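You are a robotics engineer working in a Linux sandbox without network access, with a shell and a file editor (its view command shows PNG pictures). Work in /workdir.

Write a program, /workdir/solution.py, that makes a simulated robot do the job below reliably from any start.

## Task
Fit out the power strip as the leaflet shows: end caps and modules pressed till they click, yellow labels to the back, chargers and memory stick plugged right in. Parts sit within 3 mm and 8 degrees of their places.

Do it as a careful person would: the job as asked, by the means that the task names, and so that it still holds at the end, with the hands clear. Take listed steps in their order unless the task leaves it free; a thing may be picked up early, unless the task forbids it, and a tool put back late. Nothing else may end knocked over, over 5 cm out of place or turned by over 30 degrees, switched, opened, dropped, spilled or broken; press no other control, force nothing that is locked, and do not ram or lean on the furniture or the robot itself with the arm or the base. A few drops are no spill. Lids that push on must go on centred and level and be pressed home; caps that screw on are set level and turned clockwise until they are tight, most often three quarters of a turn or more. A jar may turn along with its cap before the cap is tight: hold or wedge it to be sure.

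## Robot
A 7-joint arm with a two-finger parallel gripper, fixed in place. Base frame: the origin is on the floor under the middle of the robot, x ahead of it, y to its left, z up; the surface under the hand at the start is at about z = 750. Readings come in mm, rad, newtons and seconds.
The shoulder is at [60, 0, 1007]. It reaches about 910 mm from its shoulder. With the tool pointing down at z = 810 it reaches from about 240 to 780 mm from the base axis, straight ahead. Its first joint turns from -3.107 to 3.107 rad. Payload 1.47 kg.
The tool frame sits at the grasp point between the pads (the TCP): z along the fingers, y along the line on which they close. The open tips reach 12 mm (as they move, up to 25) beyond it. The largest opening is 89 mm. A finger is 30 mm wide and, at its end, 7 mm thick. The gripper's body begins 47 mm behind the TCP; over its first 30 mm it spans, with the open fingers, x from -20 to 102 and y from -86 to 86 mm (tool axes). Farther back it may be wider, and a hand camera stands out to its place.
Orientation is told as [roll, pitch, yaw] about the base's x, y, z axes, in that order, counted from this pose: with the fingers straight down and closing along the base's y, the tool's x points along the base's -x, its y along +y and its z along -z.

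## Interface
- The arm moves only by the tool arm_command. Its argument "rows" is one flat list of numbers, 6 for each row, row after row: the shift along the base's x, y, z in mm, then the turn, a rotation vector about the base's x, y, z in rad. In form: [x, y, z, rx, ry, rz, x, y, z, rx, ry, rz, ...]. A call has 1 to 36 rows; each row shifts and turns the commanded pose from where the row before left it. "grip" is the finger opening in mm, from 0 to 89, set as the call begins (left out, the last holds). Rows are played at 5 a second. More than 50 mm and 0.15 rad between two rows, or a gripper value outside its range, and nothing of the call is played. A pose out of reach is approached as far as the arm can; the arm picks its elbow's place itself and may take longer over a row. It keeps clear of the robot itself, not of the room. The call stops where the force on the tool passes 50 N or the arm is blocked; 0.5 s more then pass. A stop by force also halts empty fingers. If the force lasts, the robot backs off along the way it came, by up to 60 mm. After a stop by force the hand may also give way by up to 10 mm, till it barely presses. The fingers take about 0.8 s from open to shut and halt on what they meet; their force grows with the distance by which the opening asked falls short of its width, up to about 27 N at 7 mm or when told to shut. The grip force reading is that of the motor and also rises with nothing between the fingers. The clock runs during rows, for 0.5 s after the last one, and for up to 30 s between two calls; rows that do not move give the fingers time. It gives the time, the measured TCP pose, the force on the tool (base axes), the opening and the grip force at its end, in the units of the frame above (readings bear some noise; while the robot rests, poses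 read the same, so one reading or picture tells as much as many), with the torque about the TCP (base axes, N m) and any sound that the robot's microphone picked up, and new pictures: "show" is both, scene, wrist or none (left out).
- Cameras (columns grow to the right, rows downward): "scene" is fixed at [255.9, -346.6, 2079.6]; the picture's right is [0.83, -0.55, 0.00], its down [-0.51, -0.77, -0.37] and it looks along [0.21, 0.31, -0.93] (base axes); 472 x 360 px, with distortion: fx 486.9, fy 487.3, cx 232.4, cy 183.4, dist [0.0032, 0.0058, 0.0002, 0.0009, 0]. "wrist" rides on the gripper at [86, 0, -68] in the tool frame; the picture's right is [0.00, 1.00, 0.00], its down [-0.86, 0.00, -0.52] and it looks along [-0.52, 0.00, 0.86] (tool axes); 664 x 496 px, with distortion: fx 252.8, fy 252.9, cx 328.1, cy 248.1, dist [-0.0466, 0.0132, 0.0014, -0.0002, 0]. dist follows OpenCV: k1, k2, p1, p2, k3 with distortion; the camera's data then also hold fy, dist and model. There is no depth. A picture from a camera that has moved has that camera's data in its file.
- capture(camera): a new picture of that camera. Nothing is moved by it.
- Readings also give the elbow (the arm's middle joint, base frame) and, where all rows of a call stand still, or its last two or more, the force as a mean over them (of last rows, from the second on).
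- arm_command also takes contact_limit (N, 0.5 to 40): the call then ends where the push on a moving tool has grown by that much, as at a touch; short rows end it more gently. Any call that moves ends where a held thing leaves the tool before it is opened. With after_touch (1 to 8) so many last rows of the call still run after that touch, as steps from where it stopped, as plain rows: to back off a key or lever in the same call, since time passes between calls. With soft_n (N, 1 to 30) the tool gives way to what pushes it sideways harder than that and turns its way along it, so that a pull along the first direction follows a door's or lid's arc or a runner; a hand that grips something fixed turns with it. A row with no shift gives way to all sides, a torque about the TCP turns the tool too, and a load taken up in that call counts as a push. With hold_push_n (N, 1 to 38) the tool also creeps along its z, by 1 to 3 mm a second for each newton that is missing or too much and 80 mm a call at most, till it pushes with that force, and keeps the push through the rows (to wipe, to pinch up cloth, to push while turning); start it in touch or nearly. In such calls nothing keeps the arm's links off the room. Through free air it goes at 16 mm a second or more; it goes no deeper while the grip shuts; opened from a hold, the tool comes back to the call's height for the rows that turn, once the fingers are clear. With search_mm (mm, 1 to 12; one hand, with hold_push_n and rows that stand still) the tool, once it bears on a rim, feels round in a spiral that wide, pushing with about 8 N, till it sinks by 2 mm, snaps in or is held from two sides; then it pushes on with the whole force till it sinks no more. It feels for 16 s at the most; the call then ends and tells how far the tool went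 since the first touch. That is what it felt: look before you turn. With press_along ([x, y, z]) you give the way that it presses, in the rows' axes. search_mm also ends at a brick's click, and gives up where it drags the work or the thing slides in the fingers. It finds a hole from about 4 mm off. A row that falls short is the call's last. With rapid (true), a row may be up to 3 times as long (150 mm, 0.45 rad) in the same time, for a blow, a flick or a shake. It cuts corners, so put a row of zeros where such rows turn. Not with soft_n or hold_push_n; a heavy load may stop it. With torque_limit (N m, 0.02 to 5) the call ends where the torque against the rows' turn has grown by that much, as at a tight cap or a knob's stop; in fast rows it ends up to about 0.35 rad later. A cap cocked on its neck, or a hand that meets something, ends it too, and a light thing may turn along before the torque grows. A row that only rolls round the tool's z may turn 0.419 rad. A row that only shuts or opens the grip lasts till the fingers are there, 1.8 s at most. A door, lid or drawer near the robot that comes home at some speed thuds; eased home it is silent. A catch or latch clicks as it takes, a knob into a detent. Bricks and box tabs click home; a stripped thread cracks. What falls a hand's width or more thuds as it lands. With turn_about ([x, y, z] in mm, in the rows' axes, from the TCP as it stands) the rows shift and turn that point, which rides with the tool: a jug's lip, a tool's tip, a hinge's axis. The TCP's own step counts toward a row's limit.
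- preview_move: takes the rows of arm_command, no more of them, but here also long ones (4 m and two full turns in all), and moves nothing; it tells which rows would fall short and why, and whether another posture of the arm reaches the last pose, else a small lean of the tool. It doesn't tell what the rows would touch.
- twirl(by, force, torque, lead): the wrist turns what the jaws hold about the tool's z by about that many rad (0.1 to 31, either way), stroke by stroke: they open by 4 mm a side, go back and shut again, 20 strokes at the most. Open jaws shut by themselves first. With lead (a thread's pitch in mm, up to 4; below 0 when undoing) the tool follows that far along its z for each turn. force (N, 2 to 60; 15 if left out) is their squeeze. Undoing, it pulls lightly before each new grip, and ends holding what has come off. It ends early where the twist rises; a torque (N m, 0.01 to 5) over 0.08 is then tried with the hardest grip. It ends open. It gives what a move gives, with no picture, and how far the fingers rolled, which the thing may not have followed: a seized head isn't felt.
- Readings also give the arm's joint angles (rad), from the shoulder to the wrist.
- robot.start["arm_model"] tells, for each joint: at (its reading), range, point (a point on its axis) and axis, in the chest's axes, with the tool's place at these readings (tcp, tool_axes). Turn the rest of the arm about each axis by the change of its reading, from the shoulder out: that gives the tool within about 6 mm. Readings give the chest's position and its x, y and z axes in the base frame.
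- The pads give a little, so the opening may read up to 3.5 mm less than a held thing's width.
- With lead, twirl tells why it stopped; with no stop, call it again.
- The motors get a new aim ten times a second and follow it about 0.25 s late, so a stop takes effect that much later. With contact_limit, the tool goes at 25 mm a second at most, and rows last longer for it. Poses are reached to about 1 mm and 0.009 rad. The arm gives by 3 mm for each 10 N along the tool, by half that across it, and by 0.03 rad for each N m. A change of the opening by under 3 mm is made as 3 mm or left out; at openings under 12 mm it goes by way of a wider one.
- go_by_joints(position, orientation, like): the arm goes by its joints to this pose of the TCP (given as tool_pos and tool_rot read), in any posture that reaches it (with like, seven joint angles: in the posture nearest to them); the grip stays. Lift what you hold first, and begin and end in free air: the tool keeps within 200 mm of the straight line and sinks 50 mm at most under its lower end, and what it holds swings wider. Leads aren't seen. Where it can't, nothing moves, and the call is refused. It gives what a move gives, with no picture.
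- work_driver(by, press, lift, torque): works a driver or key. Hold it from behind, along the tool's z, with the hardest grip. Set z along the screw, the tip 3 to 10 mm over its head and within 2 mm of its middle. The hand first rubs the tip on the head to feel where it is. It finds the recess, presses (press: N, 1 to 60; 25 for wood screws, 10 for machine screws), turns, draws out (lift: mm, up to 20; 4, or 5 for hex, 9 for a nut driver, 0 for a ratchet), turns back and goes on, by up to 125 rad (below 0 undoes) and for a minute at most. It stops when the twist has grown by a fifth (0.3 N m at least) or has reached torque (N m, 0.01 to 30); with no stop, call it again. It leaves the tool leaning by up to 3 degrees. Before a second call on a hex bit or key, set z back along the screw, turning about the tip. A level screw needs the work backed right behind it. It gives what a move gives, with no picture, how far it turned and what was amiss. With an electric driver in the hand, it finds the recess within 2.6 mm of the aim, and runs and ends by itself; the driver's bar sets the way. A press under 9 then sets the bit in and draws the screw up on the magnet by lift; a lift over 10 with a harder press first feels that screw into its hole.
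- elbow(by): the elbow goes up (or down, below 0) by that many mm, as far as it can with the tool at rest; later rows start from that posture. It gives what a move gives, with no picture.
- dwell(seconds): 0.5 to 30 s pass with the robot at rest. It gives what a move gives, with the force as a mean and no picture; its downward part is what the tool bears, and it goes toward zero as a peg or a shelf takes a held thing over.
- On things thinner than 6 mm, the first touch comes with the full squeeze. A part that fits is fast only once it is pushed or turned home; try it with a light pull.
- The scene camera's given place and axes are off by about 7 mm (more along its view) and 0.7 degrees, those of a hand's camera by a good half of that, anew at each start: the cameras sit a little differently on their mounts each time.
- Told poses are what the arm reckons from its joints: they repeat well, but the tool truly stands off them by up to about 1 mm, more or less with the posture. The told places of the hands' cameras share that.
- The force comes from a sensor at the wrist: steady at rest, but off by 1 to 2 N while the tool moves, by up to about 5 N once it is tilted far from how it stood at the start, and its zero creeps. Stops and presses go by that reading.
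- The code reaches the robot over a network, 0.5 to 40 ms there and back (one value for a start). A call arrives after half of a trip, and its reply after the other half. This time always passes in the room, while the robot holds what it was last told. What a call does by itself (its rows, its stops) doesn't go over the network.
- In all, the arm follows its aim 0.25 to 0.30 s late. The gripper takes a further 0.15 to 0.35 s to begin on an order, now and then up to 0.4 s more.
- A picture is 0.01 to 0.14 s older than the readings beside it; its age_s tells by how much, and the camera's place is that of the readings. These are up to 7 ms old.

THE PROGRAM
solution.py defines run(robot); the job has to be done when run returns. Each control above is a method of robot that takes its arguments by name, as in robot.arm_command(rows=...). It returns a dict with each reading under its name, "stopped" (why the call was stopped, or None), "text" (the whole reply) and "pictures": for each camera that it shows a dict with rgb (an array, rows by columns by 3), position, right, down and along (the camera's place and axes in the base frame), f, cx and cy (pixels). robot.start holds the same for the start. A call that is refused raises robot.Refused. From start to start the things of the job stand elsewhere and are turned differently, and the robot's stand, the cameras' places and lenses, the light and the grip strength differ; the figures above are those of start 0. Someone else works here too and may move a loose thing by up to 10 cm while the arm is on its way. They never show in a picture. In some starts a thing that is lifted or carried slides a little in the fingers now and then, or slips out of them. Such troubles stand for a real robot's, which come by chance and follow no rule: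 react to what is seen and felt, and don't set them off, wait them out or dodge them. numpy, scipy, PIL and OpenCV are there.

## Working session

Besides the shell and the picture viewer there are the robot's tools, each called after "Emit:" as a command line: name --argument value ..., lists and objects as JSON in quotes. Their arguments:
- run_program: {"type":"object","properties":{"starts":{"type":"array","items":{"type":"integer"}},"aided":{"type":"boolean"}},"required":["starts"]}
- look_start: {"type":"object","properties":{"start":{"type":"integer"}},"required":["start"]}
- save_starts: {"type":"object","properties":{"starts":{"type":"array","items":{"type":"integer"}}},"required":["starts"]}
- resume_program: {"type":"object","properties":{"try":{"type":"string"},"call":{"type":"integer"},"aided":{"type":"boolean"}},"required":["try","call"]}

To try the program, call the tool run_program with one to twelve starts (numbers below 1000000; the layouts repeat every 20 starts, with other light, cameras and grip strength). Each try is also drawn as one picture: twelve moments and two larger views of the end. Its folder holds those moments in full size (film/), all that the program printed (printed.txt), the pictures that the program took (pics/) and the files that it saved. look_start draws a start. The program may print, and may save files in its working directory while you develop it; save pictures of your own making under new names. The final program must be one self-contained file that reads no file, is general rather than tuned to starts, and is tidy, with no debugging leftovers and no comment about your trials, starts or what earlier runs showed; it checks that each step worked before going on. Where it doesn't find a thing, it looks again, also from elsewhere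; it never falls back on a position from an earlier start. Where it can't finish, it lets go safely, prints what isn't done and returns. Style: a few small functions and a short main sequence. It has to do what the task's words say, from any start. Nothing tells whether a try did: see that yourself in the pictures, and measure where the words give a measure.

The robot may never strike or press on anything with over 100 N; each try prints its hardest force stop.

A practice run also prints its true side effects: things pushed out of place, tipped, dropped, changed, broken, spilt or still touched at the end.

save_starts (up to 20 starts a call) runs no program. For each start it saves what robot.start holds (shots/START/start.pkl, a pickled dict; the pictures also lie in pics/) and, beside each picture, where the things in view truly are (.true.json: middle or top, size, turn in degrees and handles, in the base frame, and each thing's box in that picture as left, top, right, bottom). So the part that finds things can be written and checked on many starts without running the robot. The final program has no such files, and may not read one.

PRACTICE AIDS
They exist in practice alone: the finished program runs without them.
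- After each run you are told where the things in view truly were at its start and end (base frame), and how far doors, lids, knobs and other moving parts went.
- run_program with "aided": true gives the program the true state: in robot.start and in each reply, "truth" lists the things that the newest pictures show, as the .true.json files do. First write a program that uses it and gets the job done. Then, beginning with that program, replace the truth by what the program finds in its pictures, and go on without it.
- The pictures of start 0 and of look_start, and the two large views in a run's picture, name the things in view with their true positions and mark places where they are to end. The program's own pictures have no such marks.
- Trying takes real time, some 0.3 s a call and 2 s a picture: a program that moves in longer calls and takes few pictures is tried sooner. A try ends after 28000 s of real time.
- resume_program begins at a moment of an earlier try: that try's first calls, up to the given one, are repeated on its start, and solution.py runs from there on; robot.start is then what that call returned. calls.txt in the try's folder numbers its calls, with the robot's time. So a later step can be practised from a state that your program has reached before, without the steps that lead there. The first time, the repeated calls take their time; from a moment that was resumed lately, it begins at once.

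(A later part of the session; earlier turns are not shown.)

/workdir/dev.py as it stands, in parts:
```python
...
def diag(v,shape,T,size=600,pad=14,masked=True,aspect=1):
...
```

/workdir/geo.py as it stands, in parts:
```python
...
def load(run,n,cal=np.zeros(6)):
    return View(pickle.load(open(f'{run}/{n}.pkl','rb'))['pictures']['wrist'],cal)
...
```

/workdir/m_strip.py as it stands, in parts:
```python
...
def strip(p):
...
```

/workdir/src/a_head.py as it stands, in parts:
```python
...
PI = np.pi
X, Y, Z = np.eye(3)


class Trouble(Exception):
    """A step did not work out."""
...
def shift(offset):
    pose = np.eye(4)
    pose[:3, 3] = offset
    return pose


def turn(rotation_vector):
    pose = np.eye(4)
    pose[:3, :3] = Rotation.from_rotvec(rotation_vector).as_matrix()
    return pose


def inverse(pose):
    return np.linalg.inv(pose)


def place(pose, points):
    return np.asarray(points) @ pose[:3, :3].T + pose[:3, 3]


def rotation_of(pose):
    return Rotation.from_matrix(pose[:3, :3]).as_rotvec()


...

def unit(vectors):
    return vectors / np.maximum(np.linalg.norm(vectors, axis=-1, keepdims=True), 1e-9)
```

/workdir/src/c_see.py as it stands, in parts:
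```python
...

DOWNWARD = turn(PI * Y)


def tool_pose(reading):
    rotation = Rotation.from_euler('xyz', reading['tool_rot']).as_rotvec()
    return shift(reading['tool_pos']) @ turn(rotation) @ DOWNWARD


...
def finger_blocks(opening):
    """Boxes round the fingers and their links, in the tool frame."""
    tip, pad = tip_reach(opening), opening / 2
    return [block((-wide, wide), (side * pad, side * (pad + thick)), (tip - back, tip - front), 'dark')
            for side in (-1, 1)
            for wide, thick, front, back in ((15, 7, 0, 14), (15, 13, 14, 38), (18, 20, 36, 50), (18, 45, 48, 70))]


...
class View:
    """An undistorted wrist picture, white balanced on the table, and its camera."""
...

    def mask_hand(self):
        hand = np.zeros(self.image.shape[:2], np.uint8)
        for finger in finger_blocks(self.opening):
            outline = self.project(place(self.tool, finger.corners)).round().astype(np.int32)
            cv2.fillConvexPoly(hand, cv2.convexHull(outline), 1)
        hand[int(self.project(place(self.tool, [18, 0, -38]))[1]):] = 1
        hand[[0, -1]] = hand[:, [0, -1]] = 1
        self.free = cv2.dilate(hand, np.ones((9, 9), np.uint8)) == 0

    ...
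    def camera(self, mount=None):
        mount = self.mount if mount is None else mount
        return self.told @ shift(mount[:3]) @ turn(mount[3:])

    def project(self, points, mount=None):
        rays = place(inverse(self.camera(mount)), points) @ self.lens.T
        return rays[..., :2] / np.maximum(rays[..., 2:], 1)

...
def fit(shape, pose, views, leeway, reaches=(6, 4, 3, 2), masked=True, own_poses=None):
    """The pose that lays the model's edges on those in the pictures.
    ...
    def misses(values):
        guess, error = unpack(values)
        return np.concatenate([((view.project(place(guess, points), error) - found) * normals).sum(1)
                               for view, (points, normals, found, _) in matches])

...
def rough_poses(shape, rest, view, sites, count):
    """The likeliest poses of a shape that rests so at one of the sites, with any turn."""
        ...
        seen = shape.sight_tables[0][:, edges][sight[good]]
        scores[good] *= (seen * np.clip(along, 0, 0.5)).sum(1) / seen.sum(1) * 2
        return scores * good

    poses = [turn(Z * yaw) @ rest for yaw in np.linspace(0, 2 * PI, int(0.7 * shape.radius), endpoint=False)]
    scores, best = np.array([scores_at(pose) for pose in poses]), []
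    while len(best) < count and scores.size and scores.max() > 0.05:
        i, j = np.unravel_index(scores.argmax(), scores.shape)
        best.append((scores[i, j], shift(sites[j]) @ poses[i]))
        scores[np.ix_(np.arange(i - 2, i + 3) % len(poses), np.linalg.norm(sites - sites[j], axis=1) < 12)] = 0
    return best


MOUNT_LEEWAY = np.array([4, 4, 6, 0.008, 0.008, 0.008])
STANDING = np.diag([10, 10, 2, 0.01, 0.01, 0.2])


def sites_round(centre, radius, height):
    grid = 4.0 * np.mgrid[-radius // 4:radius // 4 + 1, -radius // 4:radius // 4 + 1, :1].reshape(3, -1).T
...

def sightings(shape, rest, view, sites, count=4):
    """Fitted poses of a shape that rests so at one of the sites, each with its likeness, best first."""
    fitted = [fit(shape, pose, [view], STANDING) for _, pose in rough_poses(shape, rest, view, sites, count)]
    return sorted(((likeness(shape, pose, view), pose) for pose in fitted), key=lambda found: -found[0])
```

```bash
cd /workdir; df -h . | tail -1; du -sh runs; ls runs/007_start20 runs/007_start20/pics | head -70 | tr '\n' ' '; cat runs/007_start20/pics/$(ls runs/007_start20/pics | grep json | head -1); head -12 runs/007_start20/calls.txt | cut -c1-200; python - <<'EOF'
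import pickle
d=pickle.load(open('runs/007_start20/v0.pkl','rb'))
print({k:(v if k not in('pictures','truth','last') else '..') for k,v in d.items()})
print({k:v for k,v in d['pictures']['wrist'].items() if k!='rgb'})
print(d['last'].keys())
EOF
grep -h "stopped" runs/00*/printed.txt | sed 's/.*\[\x27/ /' | sort | uniq -c | sort -rn | head; grep -n "=====\|grip 0\|snap" runs/006_start13/printed.txt | tail -12;  sed -n '/white charger/,$p' runs/006_start13/printed.txt | cut -c1-110 | head -50
```

```text
/dev/vda        252G  2.0G   80G   3% /
500M	runs
runs/007_start20: c0.pkl c1.pkl c2.pkl c3.pkl c4.pkl calls.txt film film.png p0.pkl p1.pkl p10.pkl p11.pkl p2.pkl p3.pkl p4.pkl p5.pkl p6.pkl p7.pkl p8.pkl p9.pkl pics printed.txt solution.py v0.pkl v1.pkl v2.pkl  runs/007_start20/pics: 000_scene.json 000_scene.png 000_wrist.json 000_wrist.png 004_wrist.json 004_wrist.png 006_wrist.json 006_wrist.png 008_wrist.json 008_wrist.png 012_wrist.json 012_wrist.png 014_wrist.json 014_wrist.png 017_wrist.json 017_wrist.png 019_wrist.json 019_wrist.png 021_wrist.json 021_wrist.png 025_wrist.json 025_wrist.png 029_wrist.json 029_wrist.png 034_wrist.json 034_wrist.png 039_wrist.json 039_wrist.png 043_wrist.json 043_wrist.png 048_wrist.json 048_wrist.png 052_wrist.json 052_wrist.png 057_wrist.json 057_wrist.png 062_wrist.json 062_wrist.png 066_wrist.json 066_wrist.png 071_wrist.json {"position": [339.6, 44.1, 1800.2], "right": [-0.026, -0.9997, 0.0], "down": [-0.9789, 0.0255, -0.2026], "along": [0.2025, -0.0053, -0.9793], "f": 472.9, "cx": 232.4, "cy": 183.4, "fy": 473.3, "dist": [0.0032, 0.0058, 0.0002, 0.0009, 0], "model": "radial", "age_s": 0.071}1 3.8 s go_by_joints
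2 6.0 s arm_command
3 6.0 s capture
4 8.3 s arm_command
5 8.4 s capture
6 10.7 s arm_command
7 10.7 s capture
8 12.9 s arm_command
9 16.1 s arm_command
10 16.1 s capture
11 17.7 s arm_command
12 17.7 s capture
{'stopped': None, 'text': 'taken', 'taken': '', 'truth': '..', 'pictures': '..', 'last': '..'}
{'position': array([ 578.7,  318.2, 1106.6]), 'right': array([ 0.5179, -0.8554, -0.0031]), 'down': array([-0.731 , -0.4444,  0.518 ]), 'along': array([-0.4445, -0.266 , -0.8554]), 'f': 252.8, 'cx': 328.1, 'cy': 248.1, 'fy': 252.9, 'dist': array([-0.0466,  0.0132,  0.0014, -0.0002,  0.    ]), 'model': 'radial', 'age_s': 0.03}
dict_keys(['stopped', 'text', 'time_s', 'tool_pos', 'tool_rot', 'wrist_force', 'moment', 'opening', 'grip_force', 'joint angles', 'elbow', "joints allow a turn about the tool's z of", 'chest position', 'chest axes'])
      2  stopped in row 4: the force on the tool changed by as much as was asked; the commanded pose now lies on the ro']
      2  stopped in row 3: the force on the tool changed by as much as was asked; the commanded pose now lies on the ro']
      1 go p [420.9   0.2 762.5] e [0. 0. 0.] r [0. 0. 0.] F [-0.2  0.4  1.1] M [-0.07, 0.01, 0.0] op 88.8 0.1 ["stopped in row 18: the force on the tool changed by as much as was asked; the commanded pose now lies on the row's line, as far along as the tool got"]
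      1 go p [420.4   0.  775.4] e [0. 0. 0.] r [0. 0. 0.] F [0.3 0.3 1.1] M [-0.06, 0.04, 0.0] op 9.2 0.2 ["stopped in row 9: the force on the tool changed by as much as was asked; the commanded pose now lies on the row's line, as far along as the tool got"]
      1 go p [420.1  -0.5 773.8] e [0. 0. 0.] r [0. 0. 0.] F [-0.1  0.3  0.8] M [-0.07, -0.02, 0.0] op 44.9 0.0 ["stopped in row 9: the force on the tool changed by as much as was asked; the commanded pose now lies on the row's line, as far along as the tool got"]
      1 go p [420.    0.8 775.2] e [0. 0. 0.] r [0. 0. 0.] F [0.3 0.3 0.8] M [-0.05, 0.02, 0.0] op 29.7 0.0 ["stopped in row 9: the force on the tool changed by as much as was asked; the commanded pose now lies on the row's line, as far along as the tool got"]
      1 go p [419.9  -0.6 775.4] e [0. 0. 0.] r [0. 0. 0.] F [0.1 0.3 0.9] M [-0.04, 0.02, -0.01] op 19.6 0.0 ["stopped in row 8: the force on the tool changed by as much as was asked; the commanded pose now lies on the row's line, as far along as the tool got"]
      1 go p [419.8  -0.  772. ] e [0. 0. 0.] r [0. 0. 0.] F [0.1 0.  1.1] M [-0.02, 0.02, 0.0] op 58.0 0.2 ["stopped in row 11: the force on the tool changed by as much as was asked; the commanded pose now lies on the row's line, as far along as the tool got"]
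      1 go p [419.8   0.1 768.8] e [0. 0. 0.] r [0. 0. 0.] F [0.  0.  1.2] M [-0.01, 0.05, 0.0] op 69.9 0.3 ["stopped in row 14: the force on the tool changed by as much as was asked; the commanded pose now lies on the row's line, as far along as the tool got"]
      1 go p [419.3  -0.  774.6] e [0. 0. 0.] r [0. 0. 0.] F [0.3 0.1 0.5] M [-0.02, 0.03, 0.0] op 0.0 21.1 ["stopped in row 9: the force on the tool changed by as much as was asked; the commanded pose now lies on the row's line, as far along as the tool got"]
70:===== white socket module
71:grip 0 p [635.3 237.4 807.7] e [ 0.3  0.4 -0.1] F [0.2 0.6 0.6] op 44.9 28.1 
85:  2.1 p [570.3  57.4 820.9] e [0.3 0.9 9.3] F [-10.4  -0.3  18.5] op 44.9 28.7 ['heard: snap']
93:===== orange socket module
94:grip 0 p [635. 394. 808.] e [0.  1.  0.2] F [0.1 0.4 0.5] op 44.9 27.4 
116:===== usb module
117:grip 0 p [550.1 280.5 807. ] e [ 0.36  0.49 -0.8 ] F [0.  0.1 0.7] op 44.9 27.3 
139:===== white charger
140:grip 0 p [ 605.3 -312.7  831.2] e [ 0.3  0.3 -0.2] F [-1.3 -0.3  0.5] op 20.0 28.1 
162:===== memory stick
163:grip 0 p [ 620.2 -382.6  829.8] e [0.2 0.4 0.4] F [-0.1  0.5  1. ] op 17.9 27.7 
182:  7.4 p [571.7 -23.5 864.8] e [1.7  0.05 8.  ] F [-2.1  0.1 11.1] op 17.9 28.1 ['heard: snap']
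===== white charger
grip 0 p [ 605.3 -312.7  831.2] e [ 0.3  0.3 -0.2] F [-1.3 -0.3  0.5] op 20.0 28.1 
lift p [ 605.4 -312.3  846.3] e [ 0.4  0.7 -0.1] F [0.  0.1 0.4] op 20.0 27.3 
up p [ 605.6 -312.7  919.8] e [ 0.6  0.3 -0.2] F [ 0.1  0.2 -0.1] op 20.0 27.8 
above p [570.3  57.  884. ] e [0.3 0.5 0.6] F [ 0.2 -0.5  0.9] op 20.0 28.5 
go p [570.2  56.6 883.1] e [0.2 0.1 0. ] F [-0.1 -0.3  0. ] op 20.0 28.3 ['stopped in row 3: the force on the 
height over seat 23.700000000000045
  23.0 p [570.4  56.7 882.4] e [0.4 0.2 0.5] F [ 0.6 -1.9  0.9] op 20.0 28.1 
  21.9 p [570.1  56.9 881.3] e [0.1 0.4 0.6] F [ 0.4 -2.4  1.2] op 20.0 27.8 
  21.1 p [570.4  56.8 880.5] e [0.4 0.3 1. ] F [ 0.4 -1.2  0.8] op 20.0 27.7 
  20.2 p [570.8  56.6 879.6] e [0.8 0.1 1.3] F [ 0.  -2.1  3.3] op 20.0 28.1 
  19.9 p [570.8  56.7 879.3] e [0.8 0.2 2.2] F [-0.2 -2.3  4.1] op 20.0 27.8 
  19.4 p [570.6  56.8 878.8] e [0.6 0.3 2.9] F [-1.1 -2.7  5.3] op 20.0 28.0 
  19.2 p [570.7  56.8 878.6] e [0.7 0.3 3.9] F [-1.4 -2.6  6. ] op 20.0 27.5 
  16.8 p [570.5  56.8 876.2] e [0.5 0.3 2.7] F [-0.7 -2.7  4.7] op 20.0 27.8 
  16.0 p [570.5  56.9 875.4] e [0.5 0.4 3.1] F [-0.6 -2.6  4.9] op 20.0 28.4 
  14.3 p [570.4  56.7 873.7] e [0.4 0.2 2.6] F [-0.6 -2.4  4.9] op 20.0 27.9 
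  13.8 p [570.6  56.7 873.2] e [0.6 0.2 3.3] F [-0.6 -2.3  5.1] op 20.0 28.1 
  13.3 p [570.6  56.7 872.7] e [0.6 0.2 4. ] F [-1.4 -2.6  6.6] op 20.0 27.7 
  13.0 p [570.6  56.8 872.4] e [0.6 0.3 4.9] F [-1.8 -2.6  7.4] op 20.0 27.7 
  12.7 p [570.6  56.8 872.1] e [0.6 0.3 5.8] F [-2.8 -2.8  9.5] op 20.0 27.6 
grip 32 p [570.4  56.8 872.1] e [0.4 0.3 0. ] F [0.1 0.6 0.4] op 32.0 0.0 
[{'name': 'white charger', 'centre': [570.0, 57.0, 825.0], 'size': [36.0, 20.0, 69.0], 'yaw': -90.0, 'tilt': 0
===== memory stick
grip 0 p [ 620.2 -382.6  829.8] e [0.2 0.4 0.4] F [-0.1  0.5  1. ] op 17.9 27.7 
lift p [ 620.2 -382.8  844.7] e [0.2 0.2 0.3] F [0.1 0.4 0.2] op 17.9 27.6 
up p [ 620.2 -383.2  920.7] e [ 0.2 -0.2  0.7] F [-0.1  0.4  0.6] op 17.9 28.1 
above p [570.7 -23.5 876.3] e [0.7  0.05 1.9 ] F [-0.3  0.6  3.7] op 17.9 28.2 
go p [570.3 -23.7 873.6] e [ 0.3  -0.15  0.  ] F [ 0.1  0.2 -2.1] op 17.9 27.9 ['stopped in row 4: the force o
height over seat 16.200000000000045
  16.4 p [570.5 -23.7 873.8] e [ 0.5  -0.15  1.4 ] F [ 0.3  0.2 -0.1] op 17.9 27.6 
  16.4 p [570.7 -23.7 873.8] e [ 0.7  -0.15  2.6 ] F [0.  0.3 2.7] op 17.9 27.9 
  16.3 p [570.4 -23.8 873.7] e [ 0.4  -0.25  3.7 ] F [0.5 0.5 4.1] op 17.9 27.7 
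  15.8 p [570.8 -23.7 873.2] e [ 0.8  -0.15  4.4 ] F [-0.4  0.6  5.9] op 17.9 27.9 
  15.8 p [571.2 -23.5 873.2] e [1.2  0.05 5.6 ] F [0.  0.7 7. ] op 17.9 28.2 
  15.3 p [571.3 -23.6 872.7] e [ 1.3  -0.05  6.3 ] F [-1.   0.6  8.3] op 17.9 27.6 
  14.6 p [571.4 -23.7 872. ] e [ 1.4  -0.15  6.8 ] F [-1.9  0.4  9.8] op 17.9 27.5 
  14.4 p [571.5 -23.4 871.8] e [1.5  0.15 7.8 ] F [-2.1 -0.2 10.3] op 17.9 27.8 
  14.1 p [571.6 -23.4 871.5] e [1.6  0.15 8.7 ] F [-3.3  0.4 12.2] op 17.9 28.2 
  13.4 p [571.6 -23.4 870.8] e [1.6  0.15 9.2 ] F [-3.6  0.6 13.5] op 17.9 28.3 
  12.9 p [571.7 -23.5 870.3] e [1.7  0.05 9.9 ] F [-4.3  0.5 15.3] op 17.9 28.1 
  12.7 p [571.8 -23.5 870.1] e [ 1.8   0.05 10.9 ] F [-4.1  0.6 15.1] op 17.9 28.1 
  12.2 p [571.6 -23.7 869.6] e [ 1.6  -0.15 11.6 ] F [-4.   1.  16.3] op 17.9 28.0 
  7.4 p [571.7 -23.5 864.8] e [1.7  0.05 8.  ] F [-2.1  0.1 11.1] op 17.9 28.1 ['heard: snap']
grip 30 p [570.1 -23.5 865. ] e [0.1  0.05 0.2 ] F [0.  0.6 0.5] op 29.9 0.0 
[{'name': 'memory stick', 'centre': [570.0, -24.0, 827.0], 'size': [9.0, 18.0, 55.0], 'yaw': -90.0, 'tilt': 1,
```

```bash
cd /workdir
python - <<'EOF'
s=open('/workdir/src/c_see.py').read()
s=s.replace('''    def mask_hand(self):
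        hand = np.zeros(self.image.shape[:2], np.uint8)
        for finger in finger_blocks(self.opening):
            outline = self.project(place(self.tool, finger.corners)).round().astype(np.int32)
''','''    def mask_hand(self, *held):
        """Mark the pixels that the hand, and the solids that it holds, leave free."""
        hand = np.zeros(self.image.shape[:2], np.uint8)
        for solid in (*finger_blocks(self.opening), *held):
            outline = self.project(place(self.tool, solid.corners)).round().astype(np.int32)
''')
s=s.replace("(tip - back, tip - front), 'dark')","(tip - back, tip - front))")
s=s.replace("best.append((scores[i, j], shift(sites[j]) @ poses[i]))","best.append(shift(sites[j]) @ poses[i])")
s=s.replace("for _, pose in rough_poses(","for pose in rough_poses(")
s=s.replace('''MOUNT_LEEWAY = np.array([4, 4, 6, 0.008, 0.008, 0.008])
STANDING = np.diag([10, 10, 2, 0.01, 0.01, 0.2])


''','')
s=s.replace('''DOWNWARD = turn(PI * Y)
''','''DOWNWARD = turn(PI * Y)
MOUNT_LEEWAY = np.array([4, 4, 6, 0.008, 0.008, 0.008])
STANDING = np.diag([10, 10, 2, 0.01, 0.01, 0.2])
LEVEL = np.diag([10, 10, 5, 0.0001, 0.0001, 0.2])
UNCALIBRATED = np.diag([10, 10, 8, 0.02, 0.02, 0.1])
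''')
s=s.replace('''def sightings(shape, rest, view, sites, count=4):''','''def sightings(shape, rest, view, sites, leeway=STANDING, count=4):''')
s=s.replace("fit(shape, pose, [view], STANDING) for","fit(shape, pose, [view], leeway) for")
open('/workdir/src/c_see.py','w').write(s)
s=open('/workdir/src/a_head.py').read()
s=s.replace("X, Y, Z = np.eye(3)\n","X, Y, Z = np.eye(3)\nTABLE = 750\n")
s=s.replace('''def unit(vectors):''','''def gap(pose, other):
    """Distance and angle between two poses."""
    between = inverse(pose) @ other
    return np.linalg.norm(between[:3, 3]), np.linalg.norm(rotation_of(between))


def unit(vectors):''')
open('/workdir/src/a_head.py','w').write(s)
EOF
cat > src/d_hand.py <<'EOF'
# ---------------------------------------------------------------- the arm

SHOULDER = np.array([60, 0, 1007])
WIDE_OPEN = 89


def bearing(point):
    return np.arctan2(point[1], point[0] - SHOULDER[0])


def polar(angle, radius, height):
    return np.array([SHOULDER[0] + radius * np.cos(angle), radius * np.sin(angle), height])


def course(pose):
    """Place, tilt and yaw of a tool pose; the yaw is counted so that it never crosses the wrist's stop."""
    axis = np.cross(-Z, pose[:3, 2])
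    tilt = unit(axis) * np.arctan2(np.linalg.norm(axis), -pose[2, 2])
    level, angle = turn(-tilt) @ pose, bearing(pose[:3, 3])
    return np.r_[pose[:3, 3], tilt, angle + (np.arctan2(-level[1, 0], -level[0, 0]) - angle) % (2 * PI)]


def waypoints(start, goal):
    first, last = course(start), course(goal)
    change = last - first
    count = max(np.linalg.norm(change[:3]) / 45, (np.linalg.norm(change[3:6]) + abs(change[6])) / 0.14)
    return [shift(c[:3]) @ turn(c[3:6]) @ turn(Z * c[6]) @ DOWNWARD for c in np.linspace(first, last, int(count) + 2)]


def wrist_twist(pose):
    return abs(course(pose)[6] - bearing(pose[:3, 3]) - PI)


def reachable(pose):
    """Whether the arm gets to this tool pose, and a little above it."""
    wrist = place(pose, -247 * Z) - SHOULDER + [[0, 0, 0], [0, 0, 80]]
    along = wrist @ pose[:3, 2]
    across = np.linalg.norm(np.cross(wrist, pose[:3, 2]), axis=1)
    return np.hypot(along, across - 76).max() < 632 and wrist_twist(pose) < 2.65


def camera_at(point, yaw, pitch):
    """The tool pose that puts the wrist camera at this point."""
    return shift(point) @ turn(Z * yaw) @ turn(Y * pitch) @ DOWNWARD @ shift([-86, 0, 68])


class Hand:
    """The arm with its gripper and camera."""

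    def __init__(self, robot):
        self.robot, self.reading, self.mount = robot, robot.start, np.zeros(6)

    @property
    def pose(self):
        return tool_pose(self.reading)

    @property
    def force(self):
        return np.array(self.reading['wrist_force'])

    @property
    def opening(self):
        return self.reading['opening']

    def play(self, rows, **options):
        """Play rows and come to rest. True if a touch ended them; any other stop is trouble."""
        flat = [float(value) for value in np.r_[np.ravel(rows), np.zeros(6)]]
        self.reading = self.robot.arm_command(rows=flat, **options)
        stopped = self.reading['stopped']
        if stopped and 'as much as was asked' not in stopped:
            raise Trouble(stopped)
        return bool(stopped)

    def nudge(self, step, **options):
        count = int(np.linalg.norm(step) / 40) + 1
        return self.play([np.r_[step / count, 0, 0, 0]] * count, **options)

    def move(self, goal, **options):
        poses = waypoints(self.pose, goal)
        rows = [np.r_[b[:3, 3] - a[:3, 3], rotation_of(b @ inverse(a))] for a, b in zip(poses, poses[1:])]
        for first in range(0, len(rows), 35):
            if self.play(rows[first:first + 35], **options):
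                raise Trouble('the hand met something on its way')
        distance, angle = gap(self.pose, goal)
        if distance > 8 or angle > 0.06:
            raise Trouble('the arm fell short of a pose')

    def settle(self, goal):
        """Move, and trim away what the arm misses."""
        for _ in range(4):
            self.move(goal, contact_limit=8)
            if np.linalg.norm((self.pose - goal)[:2, 3]) < 0.4:
                break

    def grip(self, opening):
        self.play(np.zeros((3, 6)), grip=float(min(opening, WIDE_OPEN)))

    def rise(self, height):
        if height > self.pose[2, 3] + 2:
            self.nudge(Z * (height - self.pose[2, 3]))

    def home(self):
        self.rise(1030)
        self.reading = self.robot.go_by_joints(position=[430, 0, 1030], orientation=[0, 0, PI],
                                               like=[0, 0, 0, 2, 0, 1.2, 0])

    def look(self):
        return View(self.robot.capture(camera='wrist')['pictures']['wrist'], self.reading, self.mount)

    def look_from(self, pose):
        self.move(pose)
        return self.look()

    def push(self, travel, force):
        """Push down till a click, till that force moves nothing more, or for that far; then ease off.

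        Sideways force is relieved as it grows. True if it clicked.
        """
        floor, clicked = self.pose[2, 3] - travel, False
        self.nudge(-Z * travel, contact_limit=5)
        for _ in range(40):
            clicked = 'snap' in self.reading['text']
            height, borne = self.pose[2, 3], self.force[2]
            if clicked or height < floor + 1.5:
                break
            self.nudge(np.r_[self.force[:2] / 10, -np.clip((force + 2 - borne) / 2, 0, 3)])
            if min(borne, self.force[2]) > force and height - self.pose[2, 3] < 0.15:
                break
        clicked |= 'snap' in self.reading['text']
        self.ease()
        return clicked

    def ease(self):
        for _ in range(4):
            if np.linalg.norm(self.force) > 3:
                self.nudge(self.force / [10, 10, 2])


EOF
cat > build.py <<'EOF'
import glob,sys
final=len(sys.argv)>1 and sys.argv[1]=='final'
fs=sorted(glob.glob('/workdir/src/[a-y]_*.py'))
s=''.join(open(f).read() for f in fs)
if final: s=''.join(l for l in s.splitlines(True) if not l.strip().startswith('LOG('))
else: s+='\n\n'+open('/workdir/src/z_dev.py').read()+''.join('\n'+open(f).read() for f in sys.argv[1:])
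open('/workdir/solution.py','w').write(s.rstrip()+'\n'); compile(s,'s','exec'); print(s.count('\n'),'lines')
EOF
cat > src/z_dev.py <<'EOF'
import pickle, time
np.set_printoptions(suppress=True, precision=2, linewidth=170)
LINES=[]; SHOTS=[]; ROBOT=[None]
class Spy:
    def __init__(s, robot): s.r=robot; s.start=robot.start; s.Refused=robot.Refused; s.n=0; s.last=robot.start; s.truth={}; s.tag=''
    def __getattr__(s, name):
        def call(**kw):
            s.n+=1; r=getattr(s.r,name)(**kw)
            if name=='capture':
                SHOTS.append(dict(n=s.n,last={k:v for k,v in s.last.items() if k not in('pictures','truth')},truth=r.get('truth'),pic={k:v for k,v in r['pictures']['wrist'].items() if k!='rgb'}))
                s.truth=r.get('truth') or []
            elif 'tool_pos' in r:
                s.last=r
                extra=[l for l in r['text'].split('\n') if l.split(':')[0] not in ('time_s','tool_pos','tool_rot','wrist_force','moment','opening','grip_force','joint angles','elbow','chest position','chest axes') and not l.startswith(('joints allow','mean'))]
                LINES.append(f"   #{s.n} p{r['tool_pos']} r{r['tool_rot']} F{r['wrist_force']} op {r['opening']} { {k:v for k,v in kw.items() if k!='rows'} or ''} {[e[:150].replace('the force on the tool changed by as much as was asked','TOUCH').split('; the commanded')[0] for e in extra] or ''}")
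            return r
        return call
def LOG(*a):
    LINES.append(f'@{ROBOT[0].n} '+' '.join(str(round(float(x),2)) if isinstance(x,(float,np.floating)) else str(x) for x in a))
def ERR(part,pose):
    name='end cap' if 'cap' in part.name else part.name
    ts=[t for t in ROBOT[0].truth if t['name']==name]
    c=place(pose,part.shape.middle); y=np.degrees(np.arctan2(-pose[0,1],pose[1,1])); tl=np.degrees(np.arccos(np.clip(pose[2,2],-1,1)))
    if not ts: return f'at {c.round(1)} yaw {y:.0f} tilt {tl:.0f}'
    t=min(ts,key=lambda t:np.linalg.norm(c-t['centre']))
    return f"at {c.round(1)} yaw {y:.0f} tilt {tl:.0f} ERR {(c-t['centre']).round(1)} dyaw {(y-t['yaw']+180)%360-180:.1f} ttilt {t['tilt']}"
def main_dev(robot,f):
    spy=ROBOT[0]=Spy(robot)
    try: f(spy)
    except Exception:
        import traceback; print(traceback.format_exc()[-900:])
    finally:
        open('log.txt','w').write('\n'.join(LINES)); pickle.dump(SHOTS,open('shots.pkl','wb'))
_run=globals().get('run')
def run(robot): main_dev(robot,_run)
EOF
cat > x_survey.py <<'EOF'
def explore(robot):
    h=Hand(robot); h.home()
    for a in (0.7,0.35,0,-0.35,-0.7):
        h.look_from(camera_at(polar(a,610,1080),PI+a,0.25))
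    if abs(robot.start['tool_pos'][0]-473.3)<0.2:
        h.move(camera_at(polar(0,610,1080),PI,0))
        for g in (shift([900,0,800])@turn(Z*PI)@DOWNWARD, shift(polar(.4,400,790))@turn(Z*(PI+.4))@turn(Y*1.0)@DOWNWARD,shift(polar(.4,450,790))@turn(Z*(PI+.4))@turn(Y*1.0)@DOWNWARD):
            P=waypoints(h.pose,g); rows=[np.r_[b[:3, 3] - a[:3, 3], rotation_of(b @ inverse(a))] for a, b in zip(P, P[1:])]
            print(robot.preview_move(rows=[float(x) for x in np.ravel(rows)]))
def run(robot): main_dev(robot,explore)
EOF
python build.py x_survey.py
```

```text
645 lines
```

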